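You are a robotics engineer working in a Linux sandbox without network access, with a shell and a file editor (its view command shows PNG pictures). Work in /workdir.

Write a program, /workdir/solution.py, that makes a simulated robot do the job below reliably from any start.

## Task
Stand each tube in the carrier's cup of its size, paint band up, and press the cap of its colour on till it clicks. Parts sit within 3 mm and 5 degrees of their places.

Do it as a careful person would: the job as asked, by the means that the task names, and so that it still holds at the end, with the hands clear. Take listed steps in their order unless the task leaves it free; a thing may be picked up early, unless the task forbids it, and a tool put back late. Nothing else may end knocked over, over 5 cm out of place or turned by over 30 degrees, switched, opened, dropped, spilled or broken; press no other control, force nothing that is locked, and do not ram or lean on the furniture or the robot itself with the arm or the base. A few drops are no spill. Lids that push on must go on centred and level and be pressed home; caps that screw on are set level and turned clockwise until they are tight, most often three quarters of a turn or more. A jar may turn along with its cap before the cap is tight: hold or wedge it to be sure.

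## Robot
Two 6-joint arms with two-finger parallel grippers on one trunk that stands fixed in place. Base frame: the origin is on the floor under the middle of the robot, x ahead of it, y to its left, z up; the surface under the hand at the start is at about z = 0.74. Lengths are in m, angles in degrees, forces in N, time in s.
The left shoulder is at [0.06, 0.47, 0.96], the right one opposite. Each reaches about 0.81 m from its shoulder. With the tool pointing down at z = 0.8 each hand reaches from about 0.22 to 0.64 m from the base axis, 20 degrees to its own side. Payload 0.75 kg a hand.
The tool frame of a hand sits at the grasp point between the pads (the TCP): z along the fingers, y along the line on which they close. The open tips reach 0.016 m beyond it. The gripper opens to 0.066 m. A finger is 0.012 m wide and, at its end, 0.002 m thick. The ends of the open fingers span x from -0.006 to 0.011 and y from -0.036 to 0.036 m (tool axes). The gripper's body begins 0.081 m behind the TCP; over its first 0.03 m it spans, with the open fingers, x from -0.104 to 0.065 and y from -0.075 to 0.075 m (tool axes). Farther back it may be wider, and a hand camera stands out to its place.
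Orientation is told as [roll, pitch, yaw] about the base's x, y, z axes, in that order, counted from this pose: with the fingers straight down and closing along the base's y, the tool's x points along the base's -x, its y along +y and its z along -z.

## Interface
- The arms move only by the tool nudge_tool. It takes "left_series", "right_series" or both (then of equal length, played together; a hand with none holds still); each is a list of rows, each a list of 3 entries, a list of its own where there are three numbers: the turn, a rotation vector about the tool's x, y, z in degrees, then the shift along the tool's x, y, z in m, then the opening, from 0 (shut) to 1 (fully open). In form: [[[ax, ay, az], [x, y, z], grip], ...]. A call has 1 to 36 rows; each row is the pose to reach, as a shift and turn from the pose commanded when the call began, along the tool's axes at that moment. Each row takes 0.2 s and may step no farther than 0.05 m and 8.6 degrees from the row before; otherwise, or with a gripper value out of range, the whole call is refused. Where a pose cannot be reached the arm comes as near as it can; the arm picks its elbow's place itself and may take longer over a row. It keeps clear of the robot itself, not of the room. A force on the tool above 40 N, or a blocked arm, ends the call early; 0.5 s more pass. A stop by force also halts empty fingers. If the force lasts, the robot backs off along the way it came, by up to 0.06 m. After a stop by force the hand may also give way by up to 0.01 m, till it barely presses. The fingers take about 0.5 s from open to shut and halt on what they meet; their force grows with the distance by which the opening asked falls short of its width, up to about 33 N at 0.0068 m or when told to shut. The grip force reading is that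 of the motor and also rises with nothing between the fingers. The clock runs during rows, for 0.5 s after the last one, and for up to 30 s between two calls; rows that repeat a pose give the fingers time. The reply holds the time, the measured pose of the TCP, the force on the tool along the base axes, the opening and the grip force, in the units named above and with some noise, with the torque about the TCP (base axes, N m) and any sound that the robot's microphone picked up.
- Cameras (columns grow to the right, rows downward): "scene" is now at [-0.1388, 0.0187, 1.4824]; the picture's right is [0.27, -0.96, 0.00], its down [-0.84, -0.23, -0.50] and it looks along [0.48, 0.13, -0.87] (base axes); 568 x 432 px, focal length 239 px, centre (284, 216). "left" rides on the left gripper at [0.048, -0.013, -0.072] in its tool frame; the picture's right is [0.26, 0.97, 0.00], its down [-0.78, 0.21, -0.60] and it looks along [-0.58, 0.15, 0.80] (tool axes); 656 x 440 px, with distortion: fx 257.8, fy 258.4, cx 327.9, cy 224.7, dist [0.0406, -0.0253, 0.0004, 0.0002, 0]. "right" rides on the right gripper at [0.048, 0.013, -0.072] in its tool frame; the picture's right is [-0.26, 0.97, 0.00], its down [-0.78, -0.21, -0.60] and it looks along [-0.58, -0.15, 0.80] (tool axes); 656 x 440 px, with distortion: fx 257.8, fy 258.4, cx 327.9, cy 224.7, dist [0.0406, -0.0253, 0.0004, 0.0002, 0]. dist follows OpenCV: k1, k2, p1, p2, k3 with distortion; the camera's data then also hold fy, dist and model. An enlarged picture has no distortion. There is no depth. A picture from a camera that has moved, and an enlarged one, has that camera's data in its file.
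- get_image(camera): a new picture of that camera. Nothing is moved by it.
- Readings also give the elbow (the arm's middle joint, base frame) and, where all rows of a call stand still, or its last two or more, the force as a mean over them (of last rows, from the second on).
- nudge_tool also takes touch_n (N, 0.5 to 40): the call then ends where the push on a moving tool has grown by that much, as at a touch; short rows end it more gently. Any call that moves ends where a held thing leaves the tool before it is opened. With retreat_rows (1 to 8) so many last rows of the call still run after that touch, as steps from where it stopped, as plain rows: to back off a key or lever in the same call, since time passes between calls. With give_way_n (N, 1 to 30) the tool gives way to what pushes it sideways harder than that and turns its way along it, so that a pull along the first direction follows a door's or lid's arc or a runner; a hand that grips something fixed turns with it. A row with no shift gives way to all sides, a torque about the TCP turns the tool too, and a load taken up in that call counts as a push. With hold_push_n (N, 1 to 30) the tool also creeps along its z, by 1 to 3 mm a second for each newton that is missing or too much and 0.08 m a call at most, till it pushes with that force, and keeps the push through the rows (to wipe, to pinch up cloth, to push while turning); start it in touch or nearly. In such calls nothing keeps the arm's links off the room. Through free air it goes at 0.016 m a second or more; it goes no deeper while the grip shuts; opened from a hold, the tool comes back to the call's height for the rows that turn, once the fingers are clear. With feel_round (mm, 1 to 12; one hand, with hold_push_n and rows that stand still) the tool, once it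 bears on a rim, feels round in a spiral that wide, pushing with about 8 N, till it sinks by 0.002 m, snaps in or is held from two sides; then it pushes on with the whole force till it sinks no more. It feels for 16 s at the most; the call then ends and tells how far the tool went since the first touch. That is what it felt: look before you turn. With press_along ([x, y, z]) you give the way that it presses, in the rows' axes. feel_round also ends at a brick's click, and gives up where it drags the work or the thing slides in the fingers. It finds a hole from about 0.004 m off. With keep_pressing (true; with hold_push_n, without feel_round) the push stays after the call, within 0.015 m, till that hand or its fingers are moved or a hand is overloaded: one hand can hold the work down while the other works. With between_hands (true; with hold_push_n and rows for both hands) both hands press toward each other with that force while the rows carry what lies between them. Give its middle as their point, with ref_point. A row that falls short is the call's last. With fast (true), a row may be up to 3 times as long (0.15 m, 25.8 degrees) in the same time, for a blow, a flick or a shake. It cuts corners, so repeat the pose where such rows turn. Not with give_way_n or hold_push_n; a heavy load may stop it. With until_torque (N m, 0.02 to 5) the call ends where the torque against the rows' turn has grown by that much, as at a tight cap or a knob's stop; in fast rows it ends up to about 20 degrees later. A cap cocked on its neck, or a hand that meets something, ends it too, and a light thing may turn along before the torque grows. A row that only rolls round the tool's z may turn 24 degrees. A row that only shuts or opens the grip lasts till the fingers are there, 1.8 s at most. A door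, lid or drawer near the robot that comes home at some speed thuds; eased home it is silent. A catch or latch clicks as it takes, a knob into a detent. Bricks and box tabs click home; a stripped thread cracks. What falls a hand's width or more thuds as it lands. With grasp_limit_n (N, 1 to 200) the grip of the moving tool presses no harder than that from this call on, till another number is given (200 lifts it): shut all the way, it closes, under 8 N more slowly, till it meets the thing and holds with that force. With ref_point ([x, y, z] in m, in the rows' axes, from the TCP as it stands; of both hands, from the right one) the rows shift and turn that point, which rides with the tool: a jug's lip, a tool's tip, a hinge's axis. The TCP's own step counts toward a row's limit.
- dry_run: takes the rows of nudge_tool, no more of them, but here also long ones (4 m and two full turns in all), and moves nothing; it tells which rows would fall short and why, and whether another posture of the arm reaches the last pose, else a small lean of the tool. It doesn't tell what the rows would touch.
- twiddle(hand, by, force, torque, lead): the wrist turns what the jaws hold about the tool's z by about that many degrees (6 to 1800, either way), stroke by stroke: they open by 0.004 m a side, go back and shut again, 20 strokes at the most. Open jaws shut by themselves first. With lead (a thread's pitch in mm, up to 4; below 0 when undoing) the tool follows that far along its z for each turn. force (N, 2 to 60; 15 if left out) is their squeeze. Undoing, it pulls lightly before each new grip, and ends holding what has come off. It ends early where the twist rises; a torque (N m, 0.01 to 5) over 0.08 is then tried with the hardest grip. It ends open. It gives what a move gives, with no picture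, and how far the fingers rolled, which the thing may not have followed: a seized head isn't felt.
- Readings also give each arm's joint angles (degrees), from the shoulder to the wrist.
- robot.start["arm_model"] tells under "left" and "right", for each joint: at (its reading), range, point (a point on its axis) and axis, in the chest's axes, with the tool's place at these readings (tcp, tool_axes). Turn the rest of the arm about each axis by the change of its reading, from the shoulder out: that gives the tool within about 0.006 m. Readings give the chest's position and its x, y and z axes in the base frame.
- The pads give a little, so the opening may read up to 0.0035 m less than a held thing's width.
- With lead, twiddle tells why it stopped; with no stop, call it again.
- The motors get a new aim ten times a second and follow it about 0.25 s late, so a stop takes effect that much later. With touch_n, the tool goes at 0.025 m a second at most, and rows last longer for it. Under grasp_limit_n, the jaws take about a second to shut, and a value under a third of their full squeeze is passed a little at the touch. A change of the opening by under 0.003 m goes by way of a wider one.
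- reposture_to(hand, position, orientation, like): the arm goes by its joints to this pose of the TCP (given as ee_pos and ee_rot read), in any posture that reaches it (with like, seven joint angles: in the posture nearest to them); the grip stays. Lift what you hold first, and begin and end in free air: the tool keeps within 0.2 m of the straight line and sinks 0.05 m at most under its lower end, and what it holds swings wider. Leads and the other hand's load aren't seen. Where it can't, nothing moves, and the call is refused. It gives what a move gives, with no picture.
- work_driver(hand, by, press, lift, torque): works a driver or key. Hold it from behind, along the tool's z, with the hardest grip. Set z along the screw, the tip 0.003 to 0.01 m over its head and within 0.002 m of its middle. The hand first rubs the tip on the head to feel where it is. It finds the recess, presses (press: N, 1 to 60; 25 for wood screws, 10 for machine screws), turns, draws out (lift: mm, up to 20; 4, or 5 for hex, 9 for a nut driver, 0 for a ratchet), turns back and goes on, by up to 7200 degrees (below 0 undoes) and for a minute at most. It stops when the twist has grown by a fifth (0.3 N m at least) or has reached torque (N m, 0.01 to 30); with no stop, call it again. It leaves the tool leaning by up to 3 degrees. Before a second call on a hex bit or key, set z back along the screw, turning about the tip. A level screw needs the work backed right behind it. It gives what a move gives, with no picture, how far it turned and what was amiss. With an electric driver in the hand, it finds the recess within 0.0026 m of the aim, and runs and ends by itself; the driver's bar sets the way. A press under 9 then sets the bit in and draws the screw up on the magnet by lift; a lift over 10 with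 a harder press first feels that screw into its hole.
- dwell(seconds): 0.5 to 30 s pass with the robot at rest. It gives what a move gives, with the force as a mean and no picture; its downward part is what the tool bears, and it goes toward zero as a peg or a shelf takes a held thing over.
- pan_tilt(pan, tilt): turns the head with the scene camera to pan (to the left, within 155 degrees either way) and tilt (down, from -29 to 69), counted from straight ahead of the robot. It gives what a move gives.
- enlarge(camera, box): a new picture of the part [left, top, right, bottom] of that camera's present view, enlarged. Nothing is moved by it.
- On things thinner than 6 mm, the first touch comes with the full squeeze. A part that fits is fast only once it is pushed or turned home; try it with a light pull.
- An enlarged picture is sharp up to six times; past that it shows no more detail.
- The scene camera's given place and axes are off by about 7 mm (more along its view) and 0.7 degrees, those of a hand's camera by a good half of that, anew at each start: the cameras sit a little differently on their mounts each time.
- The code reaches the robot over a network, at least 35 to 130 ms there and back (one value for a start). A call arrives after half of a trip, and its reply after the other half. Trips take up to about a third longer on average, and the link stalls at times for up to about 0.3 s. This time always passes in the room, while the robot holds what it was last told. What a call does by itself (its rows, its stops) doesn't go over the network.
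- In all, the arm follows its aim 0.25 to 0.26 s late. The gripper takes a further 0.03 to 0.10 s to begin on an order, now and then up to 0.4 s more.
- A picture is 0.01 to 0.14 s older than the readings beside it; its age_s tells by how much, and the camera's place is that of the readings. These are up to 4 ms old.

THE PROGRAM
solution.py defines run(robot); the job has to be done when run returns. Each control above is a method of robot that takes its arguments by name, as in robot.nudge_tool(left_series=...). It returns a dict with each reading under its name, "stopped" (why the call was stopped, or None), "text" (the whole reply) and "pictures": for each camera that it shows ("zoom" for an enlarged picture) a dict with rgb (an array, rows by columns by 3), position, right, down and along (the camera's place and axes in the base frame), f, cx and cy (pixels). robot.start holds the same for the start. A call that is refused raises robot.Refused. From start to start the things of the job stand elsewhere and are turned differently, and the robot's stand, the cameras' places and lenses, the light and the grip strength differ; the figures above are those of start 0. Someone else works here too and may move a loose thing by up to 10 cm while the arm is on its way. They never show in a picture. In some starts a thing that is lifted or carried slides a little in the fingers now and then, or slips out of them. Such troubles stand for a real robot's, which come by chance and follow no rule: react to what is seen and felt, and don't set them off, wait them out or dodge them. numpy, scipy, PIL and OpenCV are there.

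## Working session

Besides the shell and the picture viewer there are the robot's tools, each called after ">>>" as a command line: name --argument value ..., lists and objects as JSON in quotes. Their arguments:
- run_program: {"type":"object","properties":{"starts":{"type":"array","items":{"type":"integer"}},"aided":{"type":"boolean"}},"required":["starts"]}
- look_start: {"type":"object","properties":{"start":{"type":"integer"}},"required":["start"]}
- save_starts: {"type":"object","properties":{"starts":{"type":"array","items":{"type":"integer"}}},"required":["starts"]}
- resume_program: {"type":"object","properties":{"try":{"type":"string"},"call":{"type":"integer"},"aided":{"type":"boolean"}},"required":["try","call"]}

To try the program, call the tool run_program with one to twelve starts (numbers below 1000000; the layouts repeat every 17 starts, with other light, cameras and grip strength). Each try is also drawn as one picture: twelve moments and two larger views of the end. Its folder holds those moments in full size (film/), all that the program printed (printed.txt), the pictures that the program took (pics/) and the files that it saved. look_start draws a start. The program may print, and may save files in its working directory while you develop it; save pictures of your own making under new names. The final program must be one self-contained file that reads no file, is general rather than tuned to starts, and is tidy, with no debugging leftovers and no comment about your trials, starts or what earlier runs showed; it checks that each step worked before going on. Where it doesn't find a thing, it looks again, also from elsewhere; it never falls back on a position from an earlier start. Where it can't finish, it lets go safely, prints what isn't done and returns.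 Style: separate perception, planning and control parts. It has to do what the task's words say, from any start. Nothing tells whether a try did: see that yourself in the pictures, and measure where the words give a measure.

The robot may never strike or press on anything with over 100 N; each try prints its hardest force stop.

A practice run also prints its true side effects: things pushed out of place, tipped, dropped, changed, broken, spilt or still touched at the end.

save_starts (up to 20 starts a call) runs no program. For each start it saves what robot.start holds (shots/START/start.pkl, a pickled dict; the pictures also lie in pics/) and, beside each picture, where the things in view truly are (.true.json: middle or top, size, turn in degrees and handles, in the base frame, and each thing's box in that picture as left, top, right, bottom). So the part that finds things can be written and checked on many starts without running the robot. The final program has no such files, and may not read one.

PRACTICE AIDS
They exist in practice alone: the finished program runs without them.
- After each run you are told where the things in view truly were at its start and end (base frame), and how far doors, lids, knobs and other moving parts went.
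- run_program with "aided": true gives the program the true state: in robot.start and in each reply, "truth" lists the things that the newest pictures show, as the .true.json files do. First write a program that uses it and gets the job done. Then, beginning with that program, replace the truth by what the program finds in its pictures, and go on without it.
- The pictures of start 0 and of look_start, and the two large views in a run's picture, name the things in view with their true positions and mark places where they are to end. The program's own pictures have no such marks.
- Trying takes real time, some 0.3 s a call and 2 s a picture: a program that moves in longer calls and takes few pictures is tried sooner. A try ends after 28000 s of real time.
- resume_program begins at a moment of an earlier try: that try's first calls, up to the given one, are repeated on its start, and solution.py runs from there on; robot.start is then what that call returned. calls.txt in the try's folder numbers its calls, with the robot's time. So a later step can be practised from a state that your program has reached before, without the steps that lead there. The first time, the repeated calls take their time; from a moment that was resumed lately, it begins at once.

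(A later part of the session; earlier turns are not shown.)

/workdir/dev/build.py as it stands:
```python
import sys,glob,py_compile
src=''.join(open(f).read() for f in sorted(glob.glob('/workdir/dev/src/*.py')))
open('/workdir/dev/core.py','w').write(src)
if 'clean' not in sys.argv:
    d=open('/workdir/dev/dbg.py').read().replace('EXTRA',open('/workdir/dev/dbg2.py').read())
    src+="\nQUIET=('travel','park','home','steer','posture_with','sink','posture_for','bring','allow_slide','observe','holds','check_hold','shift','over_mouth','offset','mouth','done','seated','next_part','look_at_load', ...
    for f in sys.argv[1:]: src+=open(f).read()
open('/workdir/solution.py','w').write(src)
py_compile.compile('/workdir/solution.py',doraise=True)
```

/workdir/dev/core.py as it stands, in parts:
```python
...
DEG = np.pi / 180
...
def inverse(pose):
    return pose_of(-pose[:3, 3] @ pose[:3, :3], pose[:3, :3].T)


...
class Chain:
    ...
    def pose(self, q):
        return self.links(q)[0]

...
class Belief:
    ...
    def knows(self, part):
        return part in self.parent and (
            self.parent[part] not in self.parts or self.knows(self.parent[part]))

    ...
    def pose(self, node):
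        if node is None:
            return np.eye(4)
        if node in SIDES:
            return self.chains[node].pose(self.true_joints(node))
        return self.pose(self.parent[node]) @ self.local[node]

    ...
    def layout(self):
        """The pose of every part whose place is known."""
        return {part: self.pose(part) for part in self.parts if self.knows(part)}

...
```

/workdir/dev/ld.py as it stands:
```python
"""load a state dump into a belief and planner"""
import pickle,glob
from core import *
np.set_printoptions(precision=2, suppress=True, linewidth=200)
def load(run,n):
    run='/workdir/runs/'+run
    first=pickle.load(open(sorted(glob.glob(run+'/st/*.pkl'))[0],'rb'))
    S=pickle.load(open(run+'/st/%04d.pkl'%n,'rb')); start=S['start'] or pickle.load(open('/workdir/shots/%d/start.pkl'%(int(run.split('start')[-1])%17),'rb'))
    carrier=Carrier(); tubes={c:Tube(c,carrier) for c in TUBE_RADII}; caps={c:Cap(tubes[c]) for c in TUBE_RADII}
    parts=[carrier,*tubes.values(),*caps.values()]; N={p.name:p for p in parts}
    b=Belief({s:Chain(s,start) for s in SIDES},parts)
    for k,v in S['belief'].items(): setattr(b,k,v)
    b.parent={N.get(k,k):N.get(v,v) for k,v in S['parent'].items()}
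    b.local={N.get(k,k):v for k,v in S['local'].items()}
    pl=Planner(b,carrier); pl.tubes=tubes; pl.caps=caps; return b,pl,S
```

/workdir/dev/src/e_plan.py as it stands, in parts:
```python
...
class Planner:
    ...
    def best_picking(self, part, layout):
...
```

```bash
cd /workdir/dev; python3 - <<'E'
from ld import *
import time,os
for run,n,name in (('026_start40',364,'blue tube'),('026_start35',762,'yellow cap'),('026_start35',246,'green cap'),('024_start36',728,'blue tube'),('024_start37',182,'yellow tube'),('024_start36',893,'green tube'),('024_start36',653,'red cap'),('025_start37',254,'yellow cap')):
    b,pl,S=load(run,n); part=[p for p in b.parts if p.name==name][0]; t=time.time()
    if not b.knows(part): print(run,name,'unknown'); continue
    st=pl.best_picking(part,b.layout()); P=b.pose(part)
    print(run,name,P[:3,3],P[:3,2],'cost %.1f'%st.cost,st.side,None if st.grip is None else (np.arctan2(-st.grip[0,2],-st.grip[2,2])/DEG,inverse(st.grip)[:3,3]*1000),'%.1fs'%(time.time()-t))
E
grep -E "green cap|yellow cap" ../runs/026_start35/out.txt | sed -n '/DROP 204/,/850/p' | grep -E "search|found" | cut -c1-150 | awk 'NR<6 || NR%6==0' | head -30
```

```text
026_start40 blue tube [0.71 0.05 0.76] [-0.79 -0.62  0.  ] cost inf None None 0.0s
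026_start35 yellow cap [ 0.45 -0.05  0.75] [ 0.29  0.96 -0.02] cost 7.4 right (np.float64(-105.0), array([ 8.05,  0.  , -4.74])) 4.4s
026_start35 green cap [0.56 0.43 0.76] [-0.74 -0.67  0.01] cost inf None None 0.3s
024_start36 blue tube [0.72 0.3  0.75] [ 0.85 -0.52 -0.01] cost 7.6 left (np.float64(135.0), array([-6.9 ,  0.  , -3.36])) 0.4s
024_start37 yellow tube [0.72 0.11 0.75] [ 0.82 -0.58  0.  ] cost 15.1 left (np.float64(135.0), array([ -9.16,   0.  , -45.62])) 0.1s
024_start36 green tube [0.21 0.05 0.76] [-0.41 -0.91  0.  ] cost 12.2 left (np.float64(90.0), array([ -2. ,   0. , -37.5])) 2.1s
024_start36 red cap [ 0.62 -0.02  0.76] [0. 0. 1.] cost inf None None 0.1s
025_start37 yellow cap [ 0.76 -0.23  0.76] [ 0.25 -0.27  0.93] cost inf None None 0.0s
     222 scene yellow cap found n 58 share 0.93 sur 0.5 innov [-0.18 -0.08  0.16] err [-5.96  0.29  0.31] tilt 0/0.1
   search green cap True [562.58 432.88 759.9 ] err [-6.42  3.88 -0.1 ] tilt 90/90.1
     223 scene green cap found n 63 share 0.81 sur 0.4 innov [ 0.97  0.19 -0.7 ] err [-5.99  3.89 -0.35] tilt 90/89.9
     232 left green cap found n 58 share 0.83 sur 0.7 innov [ 2.02  0.87 -1.62] err [-4.91  4.46 -1.36] tilt 90/89.4
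     238 scene yellow cap found n 58 share 0.91 sur 0.3 innov [-0.13 -0.06  0.14] err [-5.84  0.36  0.33] tilt 0/0.1
     239 scene green cap found n 63 share 0.84 sur 0.2 innov [-0.03  0.02  0.01] err [-4.95  4.49 -1.39] tilt 90/89.4
     560 scene yellow cap found n 58 share 0.90 sur 0.2 innov [ 0.09  0.04 -0.11] err [-6.5   0.42  0.35] tilt 0/0.1
   search yellow cap True [449.29 -49.26 753.14] err [-6.71  1.74  0.14] tilt 90/89.9
     762 right yellow cap found n 57 share 0.91 sur 0.8 innov [-0.1  -0.27  0.19] err [-6.6   1.22 -0.39] tilt 90/91.1
     790 right yellow cap found n 57 share 0.96 sur 0.4 innov [-0.02 -0.17  0.13] err [-6.65  1.1  -0.31] tilt 90/91.5
     817 left green cap found n 66 share 0.97 sur 1.0 innov [ 0.06 -0.48 -1.91] err [-4.63  4.34 -3.72] tilt 90/89.8
     844 left green cap found n 82 share 0.99 sur 1.1 innov [-0.24  0.27 -0.13] err [-5.31  3.99 -3.04] tilt 90/90.1
```

```bash
cd /workdir/dev; python3 build.py; python3 t14.py 4 10 11
```

```text
4 True 7s gt:L72(9.5)>H72[3.1 72] gc:R55(4.7)[1.9 52] bt:L72(7.0)>H72[0.3 148] bc:R40(0.9)[0.2 52] rt:L72(6.8)>H72[0.0 148] rc:R30(0.3)[0.0 52] yt:L72(7.3)>H72[0.0 148] yc:R30(0.0)[0.0 52]
10 True 19s yt:L80(3.8)[0.0 72] yc:R30(6.0)>TL40(0.8)[0.1 52] bt:L72(1.7)[0.2 148] bc:R48(4.0)[2.9 52] rt:L72(2.3)[0.4 148] rc:R30(6.1)>TL40(1.1)[0.4 52] gt:L72(1.5)[0.4 148] gc:R40(0.8)[0.1 52]
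11 True 6s yt:L80(10.7)>H72[3.3 71] yc:R55(5.3)[2.0 52] rt:L72(7.1)>H72[0.4 148] rc:R48(1.3)[0.4 52] bt:L72(6.7)>H72[0.1 148] bc:R30(0.4)[0.1 52] gt:L72(6.4)>H72[0.0 148] gc:R30(0.3)[0.0 52]
```

>>> run_program --starts '[42,43,44,45,46,47,48,49,53,54]' --aided true

```text
start 42: the program ran to its end; ended at 617 s after 728 calls; force stops 0; side effects: none; picture: runs/027_start42/film.png
truly, at the start (base frame, m): tube carrier middle [0.566, 0.005, 0.763], turned 157.0 degrees; yellow banded tube middle [0.39, 0.342, 0.766], turned -90.0 degrees; red banded tube middle [0.39, 0.214, 0.77], turned -90.0 degrees; blue banded tube middle [0.39, 0.406, 0.773], turned -90.0 degrees; green banded tube middle [0.39, 0.278, 0.777], turned -90.0 degrees; end cap middle [0.494, -0.139, 0.75], turned -143.0 degrees; end cap middle [0.271, -0.12, 0.75], turned -142.0 degrees; end cap middle [0.371, -0.087, 0.75], turned 62.0 degrees; end cap middle [0.313, 0.025, 0.75], turned 60.0 degrees
truly, at the end (base frame, m): tube carrier middle [0.566, 0.005, 0.763], turned 157.0 degrees; yellow banded tube middle [0.66, -0.042, 0.813], turned -36.0 degrees; red banded tube middle [0.6, -0.017, 0.813], turned -156.0 degrees; blue banded tube middle [0.536, 0.011, 0.813], turned -156.0 degrees; green banded tube middle [0.467, 0.041, 0.813], turned -136.0 degrees; end cap middle [0.66, -0.042, 0.871], turned 142.0 degrees; end cap middle [0.6, -0.017, 0.871], turned 114.0 degrees; end cap middle [0.536, 0.011, 0.871], turned 79.0 degrees; end cap middle [0.467, 0.041, 0.871], turned -14.0 degrees
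All tubes stand and all caps clicked.

start 43: the program ran to its end; ended at 709 s after 756 calls; force stops 0; side effects: none; picture: runs/027_start43/film.png
truly, at the start (base frame, m): tube carrier middle [0.51, -0.03, 0.763], turned -111.0 degrees; yellow banded tube middle [0.39, 0.342, 0.766], turned -90.0 degrees; red banded tube middle [0.39, 0.214, 0.77], turned -90.0 degrees; blue banded tube middle [0.39, 0.406, 0.773], turned -90.0 degrees; green banded tube middle [0.39, 0.278, 0.777], turned -90.0 degrees; end cap middle [0.646, -0.181, 0.75], turned 48.0 degrees; end cap middle [0.314, -0.206, 0.75], turned -135.0 degrees; end cap middle [0.45, -0.289, 0.75], turned -3.0 degrees; end cap middle [0.309, -0.029, 0.75], turned -15.0 degrees
truly, at the end (base frame, m): tube carrier middle [0.51, -0.03, 0.763], turned -111.0 degrees; yellow banded tube middle [0.552, 0.066, 0.813], turned 47.0 degrees; red banded tube middle [0.529, 0.005, 0.813], turned -101.0 degrees; blue banded tube middle [0.504, -0.06, 0.813], turned -111.0 degrees; green banded tube middle [0.478, -0.13, 0.813], turned -121.0 degrees; end cap middle [0.552, 0.066, 0.871], turned 98.0 degrees; end cap middle [0.529, 0.005, 0.871], turned 14.0 degrees; end cap middle [0.504, -0.06, 0.871], turned 166.0 degrees; end cap middle [0.478, -0.13, 0.871], turned 54.0 degrees
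All tubes stand and all caps clicked.

start 44: the program ran to its end; ended at 720 s after 833 calls; force stops 0; side effects: none; picture: runs/027_start44/film.png
truly, at the start (base frame, m): tube carrier middle [0.593, 0.089, 0.763], turned -123.0 degrees; yellow banded tube middle [0.39, 0.392, 0.766], turned -90.0 degrees; red banded tube middle [0.39, 0.264, 0.77], turned -90.0 degrees; blue banded tube middle [0.39, 0.456, 0.773], turned -90.0 degrees; green banded tube middle [0.39, 0.328, 0.777], turned -90.0 degrees; end cap middle [0.537, -0.099, 0.75], turned 8.0 degrees; end cap middle [0.594, -0.122, 0.75], turned 144.0 degrees; end cap middle [0.302, -0.261, 0.75], turned -74.0 degrees; end cap middle [0.424, -0.139, 0.75], turned -101.0 degrees
truly, at the end (base frame, m): tube carrier middle [0.593, 0.089, 0.763], turned -123.0 degrees; yellow banded tube middle [0.655, 0.174, 0.813], turned 70.0 degrees; red banded tube middle [0.62, 0.12, 0.813], turned -123.0 degrees; blue banded tube middle [0.582, 0.06, 0.813], turned -132.0 degrees; green banded tube middle [0.542, -0.003, 0.813], turned -110.0 degrees; end cap middle [0.655, 0.174, 0.871], turned 168.0 degrees; end cap middle [0.62, 0.12, 0.871], turned -64.0 degrees; end cap middle [0.582, 0.06, 0.871], turned 74.0 degrees; end cap middle [0.542, -0.003, 0.871], turned -8.0 degrees
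Setback: the green cap isn't seen where it was
All tubes stand and all caps clicked.

start 45: the program crashed; ended at 705 s after 771 calls; force stops 0; side effects: ship tube green is still touched; picture: runs/027_start45/film.png
truly, at the start (base frame, m): tube carrier middle [0.643, -0.16, 0.763], turned -179.0 degrees; yellow banded tube middle [0.44, 0.392, 0.766], turned -90.0 degrees; red banded tube middle [0.44, 0.264, 0.77], turned -90.0 degrees; blue banded tube middle [0.44, 0.456, 0.773], turned -90.0 degrees; green banded tube middle [0.44, 0.328, 0.777], turned -90.0 degrees; end cap middle [0.484, -0.032, 0.75], turned -176.0 degrees; end cap middle [0.479, -0.32, 0.75], turned -9.0 degrees; end cap middle [0.321, -0.076, 0.75], turned -63.0 degrees; end cap middle [0.301, -0.254, 0.75], turned 77.0 degrees
truly, at the end (base frame, m): tube carrier middle [0.643, -0.16, 0.763], turned -179.0 degrees; yellow banded tube middle [0.748, -0.165, 0.813], turned -37.0 degrees; red banded tube middle [0.683, -0.166, 0.813], turned 155.0 degrees; blue banded tube middle [0.613, -0.166, 0.813], turned 140.0 degrees; green banded tube middle [0.437, -0.003, 0.997], turned -150.0 degrees; end cap middle [0.748, -0.165, 0.871], turned 135.0 degrees; end cap middle [0.683, -0.166, 0.871], turned -9.0 degrees; end cap middle [0.613, -0.166, 0.871], turned 26.0 degrees; end cap middle [0.301, -0.254, 0.75], turned 77.0 degrees
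Setback: the green tube isn't seen where it was
Setback: the green tube isn't seen where it was
Setback: the green tube isn't seen where it was
Setback: the green tube isn't seen where it was
Setback: the green tube isn't seen where it was
Setback: the green tube isn't seen where it was
Setback: the green tube isn't seen where it was
Setback: the green tube isn't seen where it was
too many setbacks (practice limit)

start 46: the program ran to its end; ended at 616 s after 688 calls; force stops 0; side effects: none; picture: runs/027_start46/film.png
truly, at the start (base frame, m): tube carrier middle [0.432, 0.05, 0.763], turned 92.0 degrees; yellow banded tube middle [0.34, 0.392, 0.766], turned -90.0 degrees; red banded tube middle [0.34, 0.264, 0.77], turned -90.0 degrees; blue banded tube middle [0.34, 0.456, 0.773], turned -90.0 degrees; green banded tube middle [0.34, 0.328, 0.777], turned -90.0 degrees; end cap middle [0.281, 0.072, 0.75], turned -172.0 degrees; end cap middle [0.283, -0.292, 0.75], turned -112.0 degrees; end cap middle [0.275, -0.197, 0.75], turned 80.0 degrees; end cap middle [0.347, -0.355, 0.75], turned 116.0 degrees
truly, at the end (base frame, m): tube carrier middle [0.433, 0.05, 0.763], turned 92.0 degrees; yellow banded tube middle [0.431, -0.055, 0.813], turned 92.0 degrees; red banded tube middle [0.428, 0.01, 0.813], turned -136.0 degrees; blue banded tube middle [0.425, 0.08, 0.813], turned -137.0 degrees; green banded tube middle [0.422, 0.154, 0.813], turned -129.0 degrees; end cap middle [0.431, -0.055, 0.871], turned 131.0 degrees; end cap middle [0.428, 0.01, 0.871], turned 141.0 degrees; end cap middle [0.425, 0.08, 0.871], turned -48.0 degrees; end cap middle [0.422, 0.154, 0.871], turned 160.0 degrees
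All tubes stand and all caps clicked.

start 47: the program ran to its end; ended at 733 s after 813 calls; force stops 0; side effects: none; picture: runs/027_start47/film.png
truly, at the start (base frame, m): tube carrier middle [0.515, 0.009, 0.763], turned -9.0 degrees; yellow banded tube middle [0.49, 0.392, 0.766], turned -90.0 degrees; red banded tube middle [0.49, 0.264, 0.77], turned -90.0 degrees; blue banded tube middle [0.49, 0.456, 0.773], turned -90.0 degrees; green banded tube middle [0.49, 0.328, 0.777], turned -90.0 degrees; end cap middle [0.619, -0.122, 0.75], turned 39.0 degrees; end cap middle [0.518, -0.171, 0.75], turned -17.0 degrees; end cap middle [0.391, -0.127, 0.75], turned 174.0 degrees; end cap middle [0.558, -0.261, 0.75], turned -15.0 degrees
truly, at the end (base frame, m): tube carrier middle [0.515, 0.009, 0.763], turned -9.0 degrees; yellow banded tube middle [0.413, 0.031, 0.813], turned 26.0 degrees; red banded tube middle [0.477, 0.021, 0.813], turned -139.0 degrees; blue banded tube middle [0.546, 0.01, 0.813], turned -140.0 degrees; green banded tube middle [0.62, -0.002, 0.813], turned -173.0 degrees; end cap middle [0.413, 0.031, 0.871], turned 60.0 degrees; end cap middle [0.477, 0.021, 0.871], turned 34.0 degrees; end cap middle [0.546, 0.01, 0.871], turned -85.0 degrees; end cap middle [0.62, -0.002, 0.871], turned 8.0 degrees
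Setback: the left arm was stopped: stopped (left hand): the held thing left the tool; the commanded pose is now the measured one
Setback: the green cap isn't seen where it was
All tubes stand and all caps clicked.

start 48: the program ran to its end; ended at 725 s after 752 calls; force stops 0; side effects: none; picture: runs/027_start48/film.png
truly, at the start (base frame, m): tube carrier middle [0.492, -0.067, 0.763], turned 136.0 degrees; yellow banded tube middle [0.39, 0.242, 0.766], turned -90.0 degrees; red banded tube middle [0.39, 0.114, 0.77], turned -90.0 degrees; blue banded tube middle [0.39, 0.306, 0.773], turned -90.0 degrees; green banded tube middle [0.39, 0.178, 0.777], turned -90.0 degrees; end cap middle [0.309, -0.191, 0.75], turned 12.0 degrees; end cap middle [0.305, -0.1, 0.75], turned 112.0 degrees; end cap middle [0.416, -0.297, 0.75], turned 176.0 degrees; end cap middle [0.494, -0.255, 0.75], turned -7.0 degrees
truly, at the end (base frame, m): tube carrier middle [0.492, -0.067, 0.763], turned 136.0 degrees; yellow banded tube middle [0.563, -0.144, 0.813], turned -33.0 degrees; red banded tube middle [0.516, -0.099, 0.813], turned -124.0 degrees; blue banded tube middle [0.466, -0.051, 0.813], turned -176.0 degrees; green banded tube middle [0.412, 0.001, 0.813], turned -143.0 degrees; end cap middle [0.563, -0.144, 0.871], turned 149.0 degrees; end cap middle [0.516, -0.099, 0.871], turned -71.0 degrees; end cap middle [0.466, -0.051, 0.871], turned -39.0 degrees; end cap middle [0.412, 0.001, 0.871], turned -129.0 degrees
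All tubes stand and all caps clicked.

start 49: the program ran to its end; ended at 777 s after 837 calls; force stops 0; side effects: none; picture: runs/027_start49/film.png
truly, at the start (base frame, m): tube carrier middle [0.571, 0.065, 0.763], turned -124.0 degrees; yellow banded tube middle [0.49, 0.392, 0.766], turned -90.0 degrees; red banded tube middle [0.49, 0.264, 0.77], turned -90.0 degrees; blue banded tube middle [0.49, 0.456, 0.773], turned -90.0 degrees; green banded tube middle [0.49, 0.328, 0.777], turned -90.0 degrees; end cap middle [0.57, -0.153, 0.75], turned -156.0 degrees; end cap middle [0.493, -0.247, 0.75], turned -53.0 degrees; end cap middle [0.39, -0.043, 0.75], turned 8.0 degrees; end cap middle [0.49, -0.415, 0.75], turned -137.0 degrees
truly, at the end (base frame, m): tube carrier middle [0.571, 0.064, 0.763], turned -124.0 degrees; yellow banded tube middle [0.635, 0.148, 0.813], turned 68.0 degrees; red banded tube middle [0.598, 0.094, 0.813], turned -126.0 degrees; blue banded tube middle [0.56, 0.036, 0.813], turned -137.0 degrees; green banded tube middle [0.517, -0.026, 0.813], turned -115.0 degrees; end cap middle [0.635, 0.148, 0.871], turned -19.0 degrees; end cap middle [0.598, 0.094, 0.871], turned -158.0 degrees; end cap middle [0.56, 0.036, 0.871], turned 61.0 degrees; end cap middle [0.517, -0.026, 0.871], turned 58.0 degrees
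All tubes stand and all caps clicked.

start 53: the program ran to its end; ended at 673 s after 760 calls; force stops 0; side effects: none; picture: runs/027_start53/film.png
truly, at the start (base frame, m): tube carrier middle [0.548, 0.013, 0.763], turned -176.0 degrees; yellow banded tube middle [0.34, 0.342, 0.766], turned -90.0 degrees; red banded tube middle [0.34, 0.214, 0.77], turned -90.0 degrees; blue banded tube middle [0.34, 0.406, 0.773], turned -90.0 degrees; green banded tube middle [0.34, 0.278, 0.777], turned -90.0 degrees; end cap middle [0.345, -0.178, 0.75], turned 99.0 degrees; end cap middle [0.342, -0.117, 0.75], turned -44.0 degrees; end cap middle [0.29, -0.419, 0.75], turned 140.0 degrees; end cap middle [0.363, -0.292, 0.75], turned 124.0 degrees
truly, at the end (base frame, m): tube carrier middle [0.548, 0.013, 0.763], turned -176.0 degrees; yellow banded tube middle [0.653, 0.016, 0.813], turned 51.0 degrees; red banded tube middle [0.588, 0.01, 0.813], turned -147.0 degrees; blue banded tube middle [0.518, 0.005, 0.813], turned -140.0 degrees; green banded tube middle [0.443, -0.001, 0.813], turned -136.0 degrees; end cap middle [0.653, 0.016, 0.871], turned 153.0 degrees; end cap middle [0.588, 0.01, 0.871], turned -55.0 degrees; end cap middle [0.518, 0.005, 0.871], turned 45.0 degrees; end cap middle [0.443, -0.001, 0.871], turned -1.0 degrees
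Setback: the left arm was stopped: stopped (left hand): the held thing left the tool; the commanded pose is now the measured one
All tubes stand and all caps clicked.

start 54: the program ran to its end; ended at 624 s after 733 calls; force stops 0; side effects: none; picture: runs/027_start54/film.png
truly, at the start (base frame, m): tube carrier middle [0.534, -0.013, 0.763], turned -177.0 degrees; yellow banded tube middle [0.39, 0.342, 0.766], turned -90.0 degrees; red banded tube middle [0.39, 0.214, 0.77], turned -90.0 degrees; blue banded tube middle [0.39, 0.406, 0.773], turned -90.0 degrees; green banded tube middle [0.39, 0.278, 0.777], turned -90.0 degrees; end cap middle [0.366, -0.272, 0.75], turned 3.0 degrees; end cap middle [0.325, 0.089, 0.75], turned 157.0 degrees; end cap middle [0.438, -0.216, 0.75], turned 90.0 degrees; end cap middle [0.468, -0.288, 0.75], turned -145.0 degrees
truly, at the end (base frame, m): tube carrier middle [0.535, -0.013, 0.763], turned -177.0 degrees; yellow banded tube middle [0.639, -0.013, 0.813], turned 50.0 degrees; red banded tube middle [0.575, -0.017, 0.813], turned -137.0 degrees; blue banded tube middle [0.505, -0.021, 0.813], turned -135.0 degrees; green banded tube middle [0.43, -0.025, 0.813], turned -136.0 degrees; end cap middle [0.639, -0.013, 0.871], turned 5.0 degrees; end cap middle [0.575, -0.017, 0.871], turned 101.0 degrees; end cap middle [0.505, -0.021, 0.871], turned -126.0 degrees; end cap middle [0.43, -0.025, 0.871], turned 98.0 degrees
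All tubes stand and all caps clicked.
```

```bash
cd /workdir/dev; ./fit.sh 027 | cut -c1-230; sed -n '/fetch green tube/,$p' ../runs/027_start45/out.txt | grep -vE "scene .* found" | cut -c1-170 | head -70
```

```text
027_start42
 [hand_over]
  162 yellow tube: r2(-0.1 -0.0 3.1) sd0.28>(0.1 0.3 -6.0)
  234 yellow cap: r3(0.3 -0.1 3.9) sd0.61>(-0.2 -0.2 -5.2) {snap}
  310 red tube: r2(-0.3 -0.2 4.0) sd0.18>(-0.3 -0.7 -6.3)
  380 red cap: r2(0.3 0.3 4.8) sd0.42>(0.2 0.1 -5.7) {snap}
  453 blue tube: r3(0.6 0.3 2.7) sd0.15>(0.0 -0.2 -6.2)
  524 blue cap: r3(-0.5 -0.1 1.7) sd0.21>(-0.4 -0.3 -4.1) {snap}
  590 green tube: r2(-0.8 -0.1 2.9) sd0.15>(-0.6 -0.7 -4.0)
  659 green cap: r4(-0.6 -0.2 3.2) sd0.22>(1.0 -1.6 -2.0) {snap}
  end 727 calls 842 s
027_start43
  133 yellow tube: r3(0.2 -0.9 3.5) sd0.19>(-0.1 -0.8 -6.3)
  214 yellow cap: r3(0.3 -0.1 2.6) sd0.25>(0.4 0.3 -3.5) {snap}
  289 red tube: r3(-0.1 0.0 3.0) sd0.25>(-0.3 -0.1 -5.6)
  374 red cap: r4(-0.3 0.2 2.9) sd0.21>(-0.1 0.6 -4.6) {snap}
  450 blue tube: r3(0.2 0.6 2.5) sd0.20>(-0.0 0.2 -5.8)
  538 blue cap: r4(0.5 -0.1 3.7) sd0.22>(0.4 0.2 -5.8) {snap}
  618 green tube: r3(0.4 0.6 2.9) sd0.21>(0.6 -0.1 -5.6)
  701 green cap: r2(0.1 -0.3 4.1) sd0.18>(0.2 0.0 -5.6) {snap}
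  end 756 calls 883 s
027_start44
  116 yellow tube: r3(0.3 0.8 2.6) sd0.25>(-0.2 0.1 -6.1) [set_down]
  237 yellow cap: r4(-0.4 -0.0 3.5) sd0.23>(-0.3 0.1 -5.8) {snap}
  314 blue tube: r2(-0.1 0.6 2.8) sd0.17>(-0.1 -0.0 -5.5)
  397 blue cap: r5(0.2 0.2 2.9) sd0.28>(1.1 0.9 -1.1) {snap}
  485 red tube: r2(-1.0 -0.3 3.5) sd0.16>(-0.2 -0.8 -5.1) [set_down]
  602 red cap: r3(0.2 -0.1 3.4) sd0.22>(0.5 -0.1 -5.3) {snap}
  676 green tube: r2(-0.9 0.1 3.5) sd0.20>(-0.3 0.4 -7.1) {MOVED 731 green cap [0.424, -0.139, 0.75] -> [0.44, -0.155, 0.751] -105.0 1} {MOVED 732 green cap [0.44, -0.155, 0.751] -> [0.495, -0.207, 0.75] -115.0 0}
   !! 734 green cap the green cap isn't seen where it was
   
  769 green cap: r3(0.2 -0.1 3.0) sd0.19>(0.3 0.3 -4.8) {snap}
  end 833 calls 921 s
027_start45
 [hand_over]
  158 yellow tube: r2(-0.3 -0.3 2.4) sd0.49>(-0.3 0.0 -5.2)
  226 yellow cap: r3(-0.2 0.5 1.7) sd0.22>(0.1 0.4 -3.6) {snap} [hand_over]
  326 red tube: r2(0.2 0.8 4.5) sd0.35>(-0.9 0.9 -6.7)
  401 red cap: r2(-0.0 0.2 3.9) sd0.23>(-0.5 0.4 -5.7) {snap} [hand_over]
  492 blue tube: r2(0.1 -0.1 4.1) sd0.25>(-0.9 -0.1 -7.4)
  571 blue cap: r2(0.1 0.1 4.0) sd0.20>(-0.5 0.1 -6.6) {snap}
   !! 636 green tube the green tube isn't seen where it was
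    [hand_over]
   !! 653 green tube the green tube isn't seen where it was
    [hand_over]
   !! 672 green tube the green tube isn't seen where it was
    [hand_over]
   !! 691 green tube the green tube isn't seen where it was
    [hand_over]
   !! 710 green tube the green tube isn't seen where it was
    [hand_over]
   !! 730 green tube the green tube isn't seen where it was
    [hand_over]
   !! 751 green tube the green tube isn't seen where it was
    [hand_over]
   !! 771 green tube the green tube isn't seen where it was
   
  end 771 calls 917 s
027_start46
  135 red tube: r3(-0.6 -0.5 2.8) sd0.20>(-0.1 0.2 -6.2)
  206 red cap: r3(-0.4 0.5 2.5) sd0.25>(-0.4 0.3 -5.0) {snap}
  275 blue tube: r2(-0.8 -0.2 3.8) sd0.36>(-0.2 -0.2 -5.5)
  351 blue cap: r3(-0.4 0.5 3.1) sd0.17>(0.1 0.5 -5.0) {snap}
  421 yellow tube: r2(-0.2 0.2 4.2) sd0.87>(0.3 -0.5 -5.4)
  495 yellow cap: r2(-0.1 0.4 4.7) sd0.21>(-0.1 0.5 -6.8) {snap}
  558 green tube: r2(-0.2 0.6 3.6) sd0.31>(0.4 0.4 -5.5)
  629 green cap: r3(-0.2 0.0 3.2) sd0.17>(-0.2 0.7 -5.0) {snap}
  end 688 calls 816 s
027_start47
  122 green tube: {STOP 125 reposture_to stopped (left hand): the held thing left the tool; the commanded pose is now the measured one}
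   !! 125 green tube the left arm was stopped: stopped (left hand): the held thing left the tool; the commanded pose is 
    [hand_over]
  210 green tube: r2(-0.5 -0.7 1.6) sd0.34>(-0.1 -0.5 -3.6) {MOVED 268 green cap [0.558, -0.261, 0.75] -> [0.55, -0.28, 0.751] -18.0 0} {MOVED 269 green cap [0.55, -0.28, 0.751] -> [0.527, -0.329, 0.75] -25.0 0}
   !! 272 green cap the green cap isn't seen where it was
   
  308 green cap: r7(0.1 0.0 2.3) sd0.20>(0.0 0.2 -3.9) {snap}
  395 blue tube: r3(0.1 -0.9 2.3) sd0.22>(-0.3 -1.0 -5.7)
  474 blue cap: r2(-0.2 0.1 4.4) sd0.21>(-0.3 -0.0 -5.5) {snap}
  542 red tube: r2(-0.5 0.6 3.4) sd0.18>(-0.3 0.3 -5.8)
  612 red cap: r5(-0.2 -0.1 1.9) sd0.21>(0.3 0.5 -4.5) {snap}
  685 yellow tube: r3(-0.0 0.3 3.3) sd0.17>(-0.2 -0.1 -5.7)
  759 yellow cap: r2(-0.2 0.0 3.4) sd0.19>(-0.2 0.1 -5.8) {snap}
  end 812 calls 912 s
027_start48
 [hand_over]
  163 yellow tube: r2(-0.5 -0.0 3.3) sd0.26>(-0.3 0.1 -5.4)
  234 yellow cap: r3(0.2 -0.6 3.0) sd0.56>(-0.1 -0.1 -5.0) {snap}
  310 red tube: r3(-0.6 0.3 2.3) sd0.18>(-0.3 -0.5 -6.5)
  385 red cap: r2(0.3 -0.3 3.6) sd0.20>(-0.2 -0.2 -5.2) {snap}
  459 blue tube: r2(-0.0 -0.5 4.3) sd0.17>(-0.3 -0.4 -6.5)
  534 blue cap: r2(0.1 -0.0 3.7) sd0.18>(0.0 0.1 -5.1) {snap}
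  603 green tube: r3(-0.5 0.8 2.7) sd0.19>(-0.4 -0.0 -5.6)
  679 green cap: r4(0.2 -0.3 3.5) sd0.17>(-0.1 -0.3 -6.6) {snap}
  end 749 calls 896 s
027_start49
  130 yellow tube: r4(0.8 0.6 3.8) sd0.23>(-0.1 0.4 -6.5) [set_down]
  254 yellow cap: r4(-0.1 -0.1 2.9) sd0.63>(0.9 -0.2 -5.4) {snap}
  332 blue tube: r3(0.2 0.6 2.9) sd0.17>(0.3 -0.6 -5.6)
  412 blue cap: r3(0.2 -0.5 3.0) sd0.20>(-0.3 -0.2 -5.3) {snap}
  483 red tube: r2(-0.8 -0.2 3.3) sd0.16>(-0.7 -0.3 -6.3) [set_down]
  607 red cap: r7(0.1 0.4 3.5) sd0.20>(-0.2 0.1 -7.4) {snap}
  693 green tube: r2(-0.5 1.0 3.1) sd0.19>(-0.3 0.1 -5.4)
  777 green cap: r2(-0.3 -0.1 3.7) sd0.17>(-0.1 0.2 -4.6) {snap}
  end 837 calls 955 s
027_start53
  137 yellow tube: r3(-0.7 0.2 2.9) sd0.21>(0.0 -0.2 -6.5)
  212 yellow cap: r5(0.1 -0.2 4.2) sd0.24>(-0.3 0.0 -4.8) {snap}
  291 red tube: r2(-0.2 0.0 3.4) sd0.18>(-0.6 0.0 -5.9)
  361 red cap: r2(0.2 0.6 5.3) sd0.23>(-0.1 0.8 -6.3) {snap}
  429 blue tube: {STOP 433 reposture_to stopped (left hand): the held thing left the tool; the commanded pose is now the measured one}
   !! 433 blue tube the left arm was stopped: stopped (left hand): the held thing left the tool; the commanded pose is n
   
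  470 blue tube: r3(-0.2 0.3 3.1) sd0.28>(-0.0 -0.1 -6.1)
  554 blue cap: r2(0.0 0.5 4.5) sd0.22>(0.1 0.8 -5.4) {snap}
  627 green tube: r3(0.3 0.3 2.9) sd0.16>(0.2 0.1 -5.6)
  700 green cap: r2(-0.2 -0.5 3.0) sd0.19>(-0.4 0.1 -4.9) {snap}
  end 760 calls 861 s
027_start54
  126 yellow tube: r2(0.5 0.5 3.5) sd0.27>(-0.2 -0.1 -7.0)
  195 yellow cap: r4(0.2 -0.3 5.1) sd0.61>(0.1 -0.5 -6.0) {snap}
  274 red tube: r2(-1.1 -0.2 3.7) sd0.17>(-0.6 -0.5 -5.5)
  345 red cap: r5(0.5 0.7 3.7) sd0.64>(0.8 0.8 -0.8) {snap}
  433 blue tube: r2(-0.6 -0.8 2.5) sd0.19>(-0.1 -0.8 -1.8)
  513 blue cap: r8(-0.4 0.0 2.5) sd0.22>(0.3 0.3 -4.4) {snap}
  602 green tube: r3(-0.3 0.4 2.1) sd0.18>(-0.3 -0.6 -5.3)
  675 green cap: r2(-0.2 -0.1 4.2) sd0.18>(-0.0 -0.2 -6.1) {snap}
  end 733 calls 840 s
615 [736s cpu 39] fetch green tube
615 [736s cpu 40] pick green tube 
618 [739s cpu 40] grasp green tube  
     624 left green tube found n 228 share 0.89 sur 1.5 innov [-0.3  -1.11  0.65] err [ 2.4  -1.51 -0.52] tilt 90/89.6
      step 625 miss [ 0.59 -0.78  1.44] turn [ 0.06 -0.26  0.03] F [0.2, -0.3, 1.6]
     627 left green tube found n 224 share 0.87 sur 0.9 innov [ 0.04 -0.24  0.36] err [ 2.43 -1.56 -0.53] tilt 90/89.6
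      step 628 miss [-0.73 -0.1   0.34] turn [-0.02  0.15  0.  ] F [0.0, -0.6, 1.9]
     630 left green tube found n 224 share 0.84 sur 1.6 innov [-0.21 -0.35  0.43] err [ 2.51 -1.67 -0.55] tilt 90/89.7
      step 631 miss [-0.16  0.76 -0.31] turn [-0.   0.1  0.1] F [-1.4, 1.1, 1.4]
      poor 636 left green tube seen 0.85 share 0.28 surprise 5.1
      poor 636 left green tube seen 0.84 share 0.46 surprise 2.2
     636 left green tube missing WIDE n 190 share 0.46 sur 2.2 innov [ 2.35  0.05 -8.59] err [ 2.78 -2.7   5.49] tilt 114/89.7
636 [753s cpu 40] note green tube the green tube isn't seen where it was
636 [753s cpu 40] take_stock
636 [753s cpu 40] back_off left
637 [754s cpu 40] back_off right
637 [754s cpu 40] survey
646 [763s cpu 41] advance green tube
646 [763s cpu 41] deliver left green tube
646 [763s cpu 41] hand_over left green tube 
      poor 653 left green tube seen 0.82 share 0.45 surprise 4.1
      poor 653 left green tube seen 0.83 share 0.32 surprise 1.9
     653 left green tube missing WIDE n 182 share 0.32 sur 1.9 innov [  1.18 -10.64   1.59] err [-0.47  2.18 -1.13] tilt 25/0.7
653 [772s cpu 41] note green tube the green tube isn't seen where it was
653 [772s cpu 41] take_stock
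653 [772s cpu 41] back_off left
654 [773s cpu 41] back_off right
654 [773s cpu 41] survey
665 [784s cpu 42] advance green tube
665 [784s cpu 42] deliver left green tube
665 [784s cpu 42] hand_over left green tube 
      poor 672 left green tube seen 0.84 share 0.50 surprise 2.8
      poor 672 left green tube seen 0.85 share 0.48 surprise 1.7
     672 left green tube missing WIDE n 183 share 0.48 sur 1.7 innov [ 2.81 -4.86  0.95] err [-2.47  0.91 -1.02] tilt 25/0.5
672 [794s cpu 43] note green tube the green tube isn't seen where it was
672 [794s cpu 43] take_stock
672 [794s cpu 43] back_off left
673 [796s cpu 43] back_off right
673 [796s cpu 43] survey
684 [809s cpu 43] advance green tube
684 [809s cpu 43] deliver left green tube
684 [809s cpu 44] hand_over left green tube 
      poor 691 left green tube seen 0.83 share 0.45 surprise 2.5
      poor 691 left green tube seen 0.80 share 0.46 surprise 1.6
     691 left green tube missing WIDE n 173 share 0.46 sur 1.6 innov [ 0.59 -3.41 -1.61] err [-0.2   0.92 -0.89] tilt 25/0.4
691 [819s cpu 44] note green tube the green tube isn't seen where it was
691 [819s cpu 44] take_stock
691 [819s cpu 44] back_off left
692 [820s cpu 44] back_off right
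692 [820s cpu 44] survey
703 [832s cpu 45] advance green tube
703 [832s cpu 45] deliver left green tube
703 [832s cpu 45] hand_over left green tube 
      poor 710 left green tube seen 0.84 share 0.27 surprise 2.5
      poor 710 left green tube seen 0.83 share 0.37 surprise 1.6
     710 left green tube missing WIDE n 182 share 0.37 sur 1.6 innov [ 6.59 -7.14  2.45] err [-3.82 -0.49 -0.92] tilt 26/0.7
710 [843s cpu 45] note green tube the green tube isn't seen where it was
710 [843s cpu 45] take_stock
710 [843s cpu 45] back_off left
711 [844s cpu 45] back_off right
711 [844s cpu 45] survey
722 [856s cpu 46] advance green tube
722 [856s cpu 46] deliver left green tube
722 [856s cpu 46] hand_over left green tube 
      poor 730 left green tube seen 0.81 share 0.44 surprise 2.0
      poor 730 left green tube seen 0.82 share 0.46 surprise 1.5
     730 left green tube missing WIDE n 187 share 0.46 sur 1.5 innov [ 1.42 -9.15  2.98] err [-0.04  1.31 -1.62] tilt 25/0.5
730 [868s cpu 47] note green tube the green tube isn't seen where it was
730 [868s cpu 47] take_stock
730 [868s cpu 47] back_off left
```

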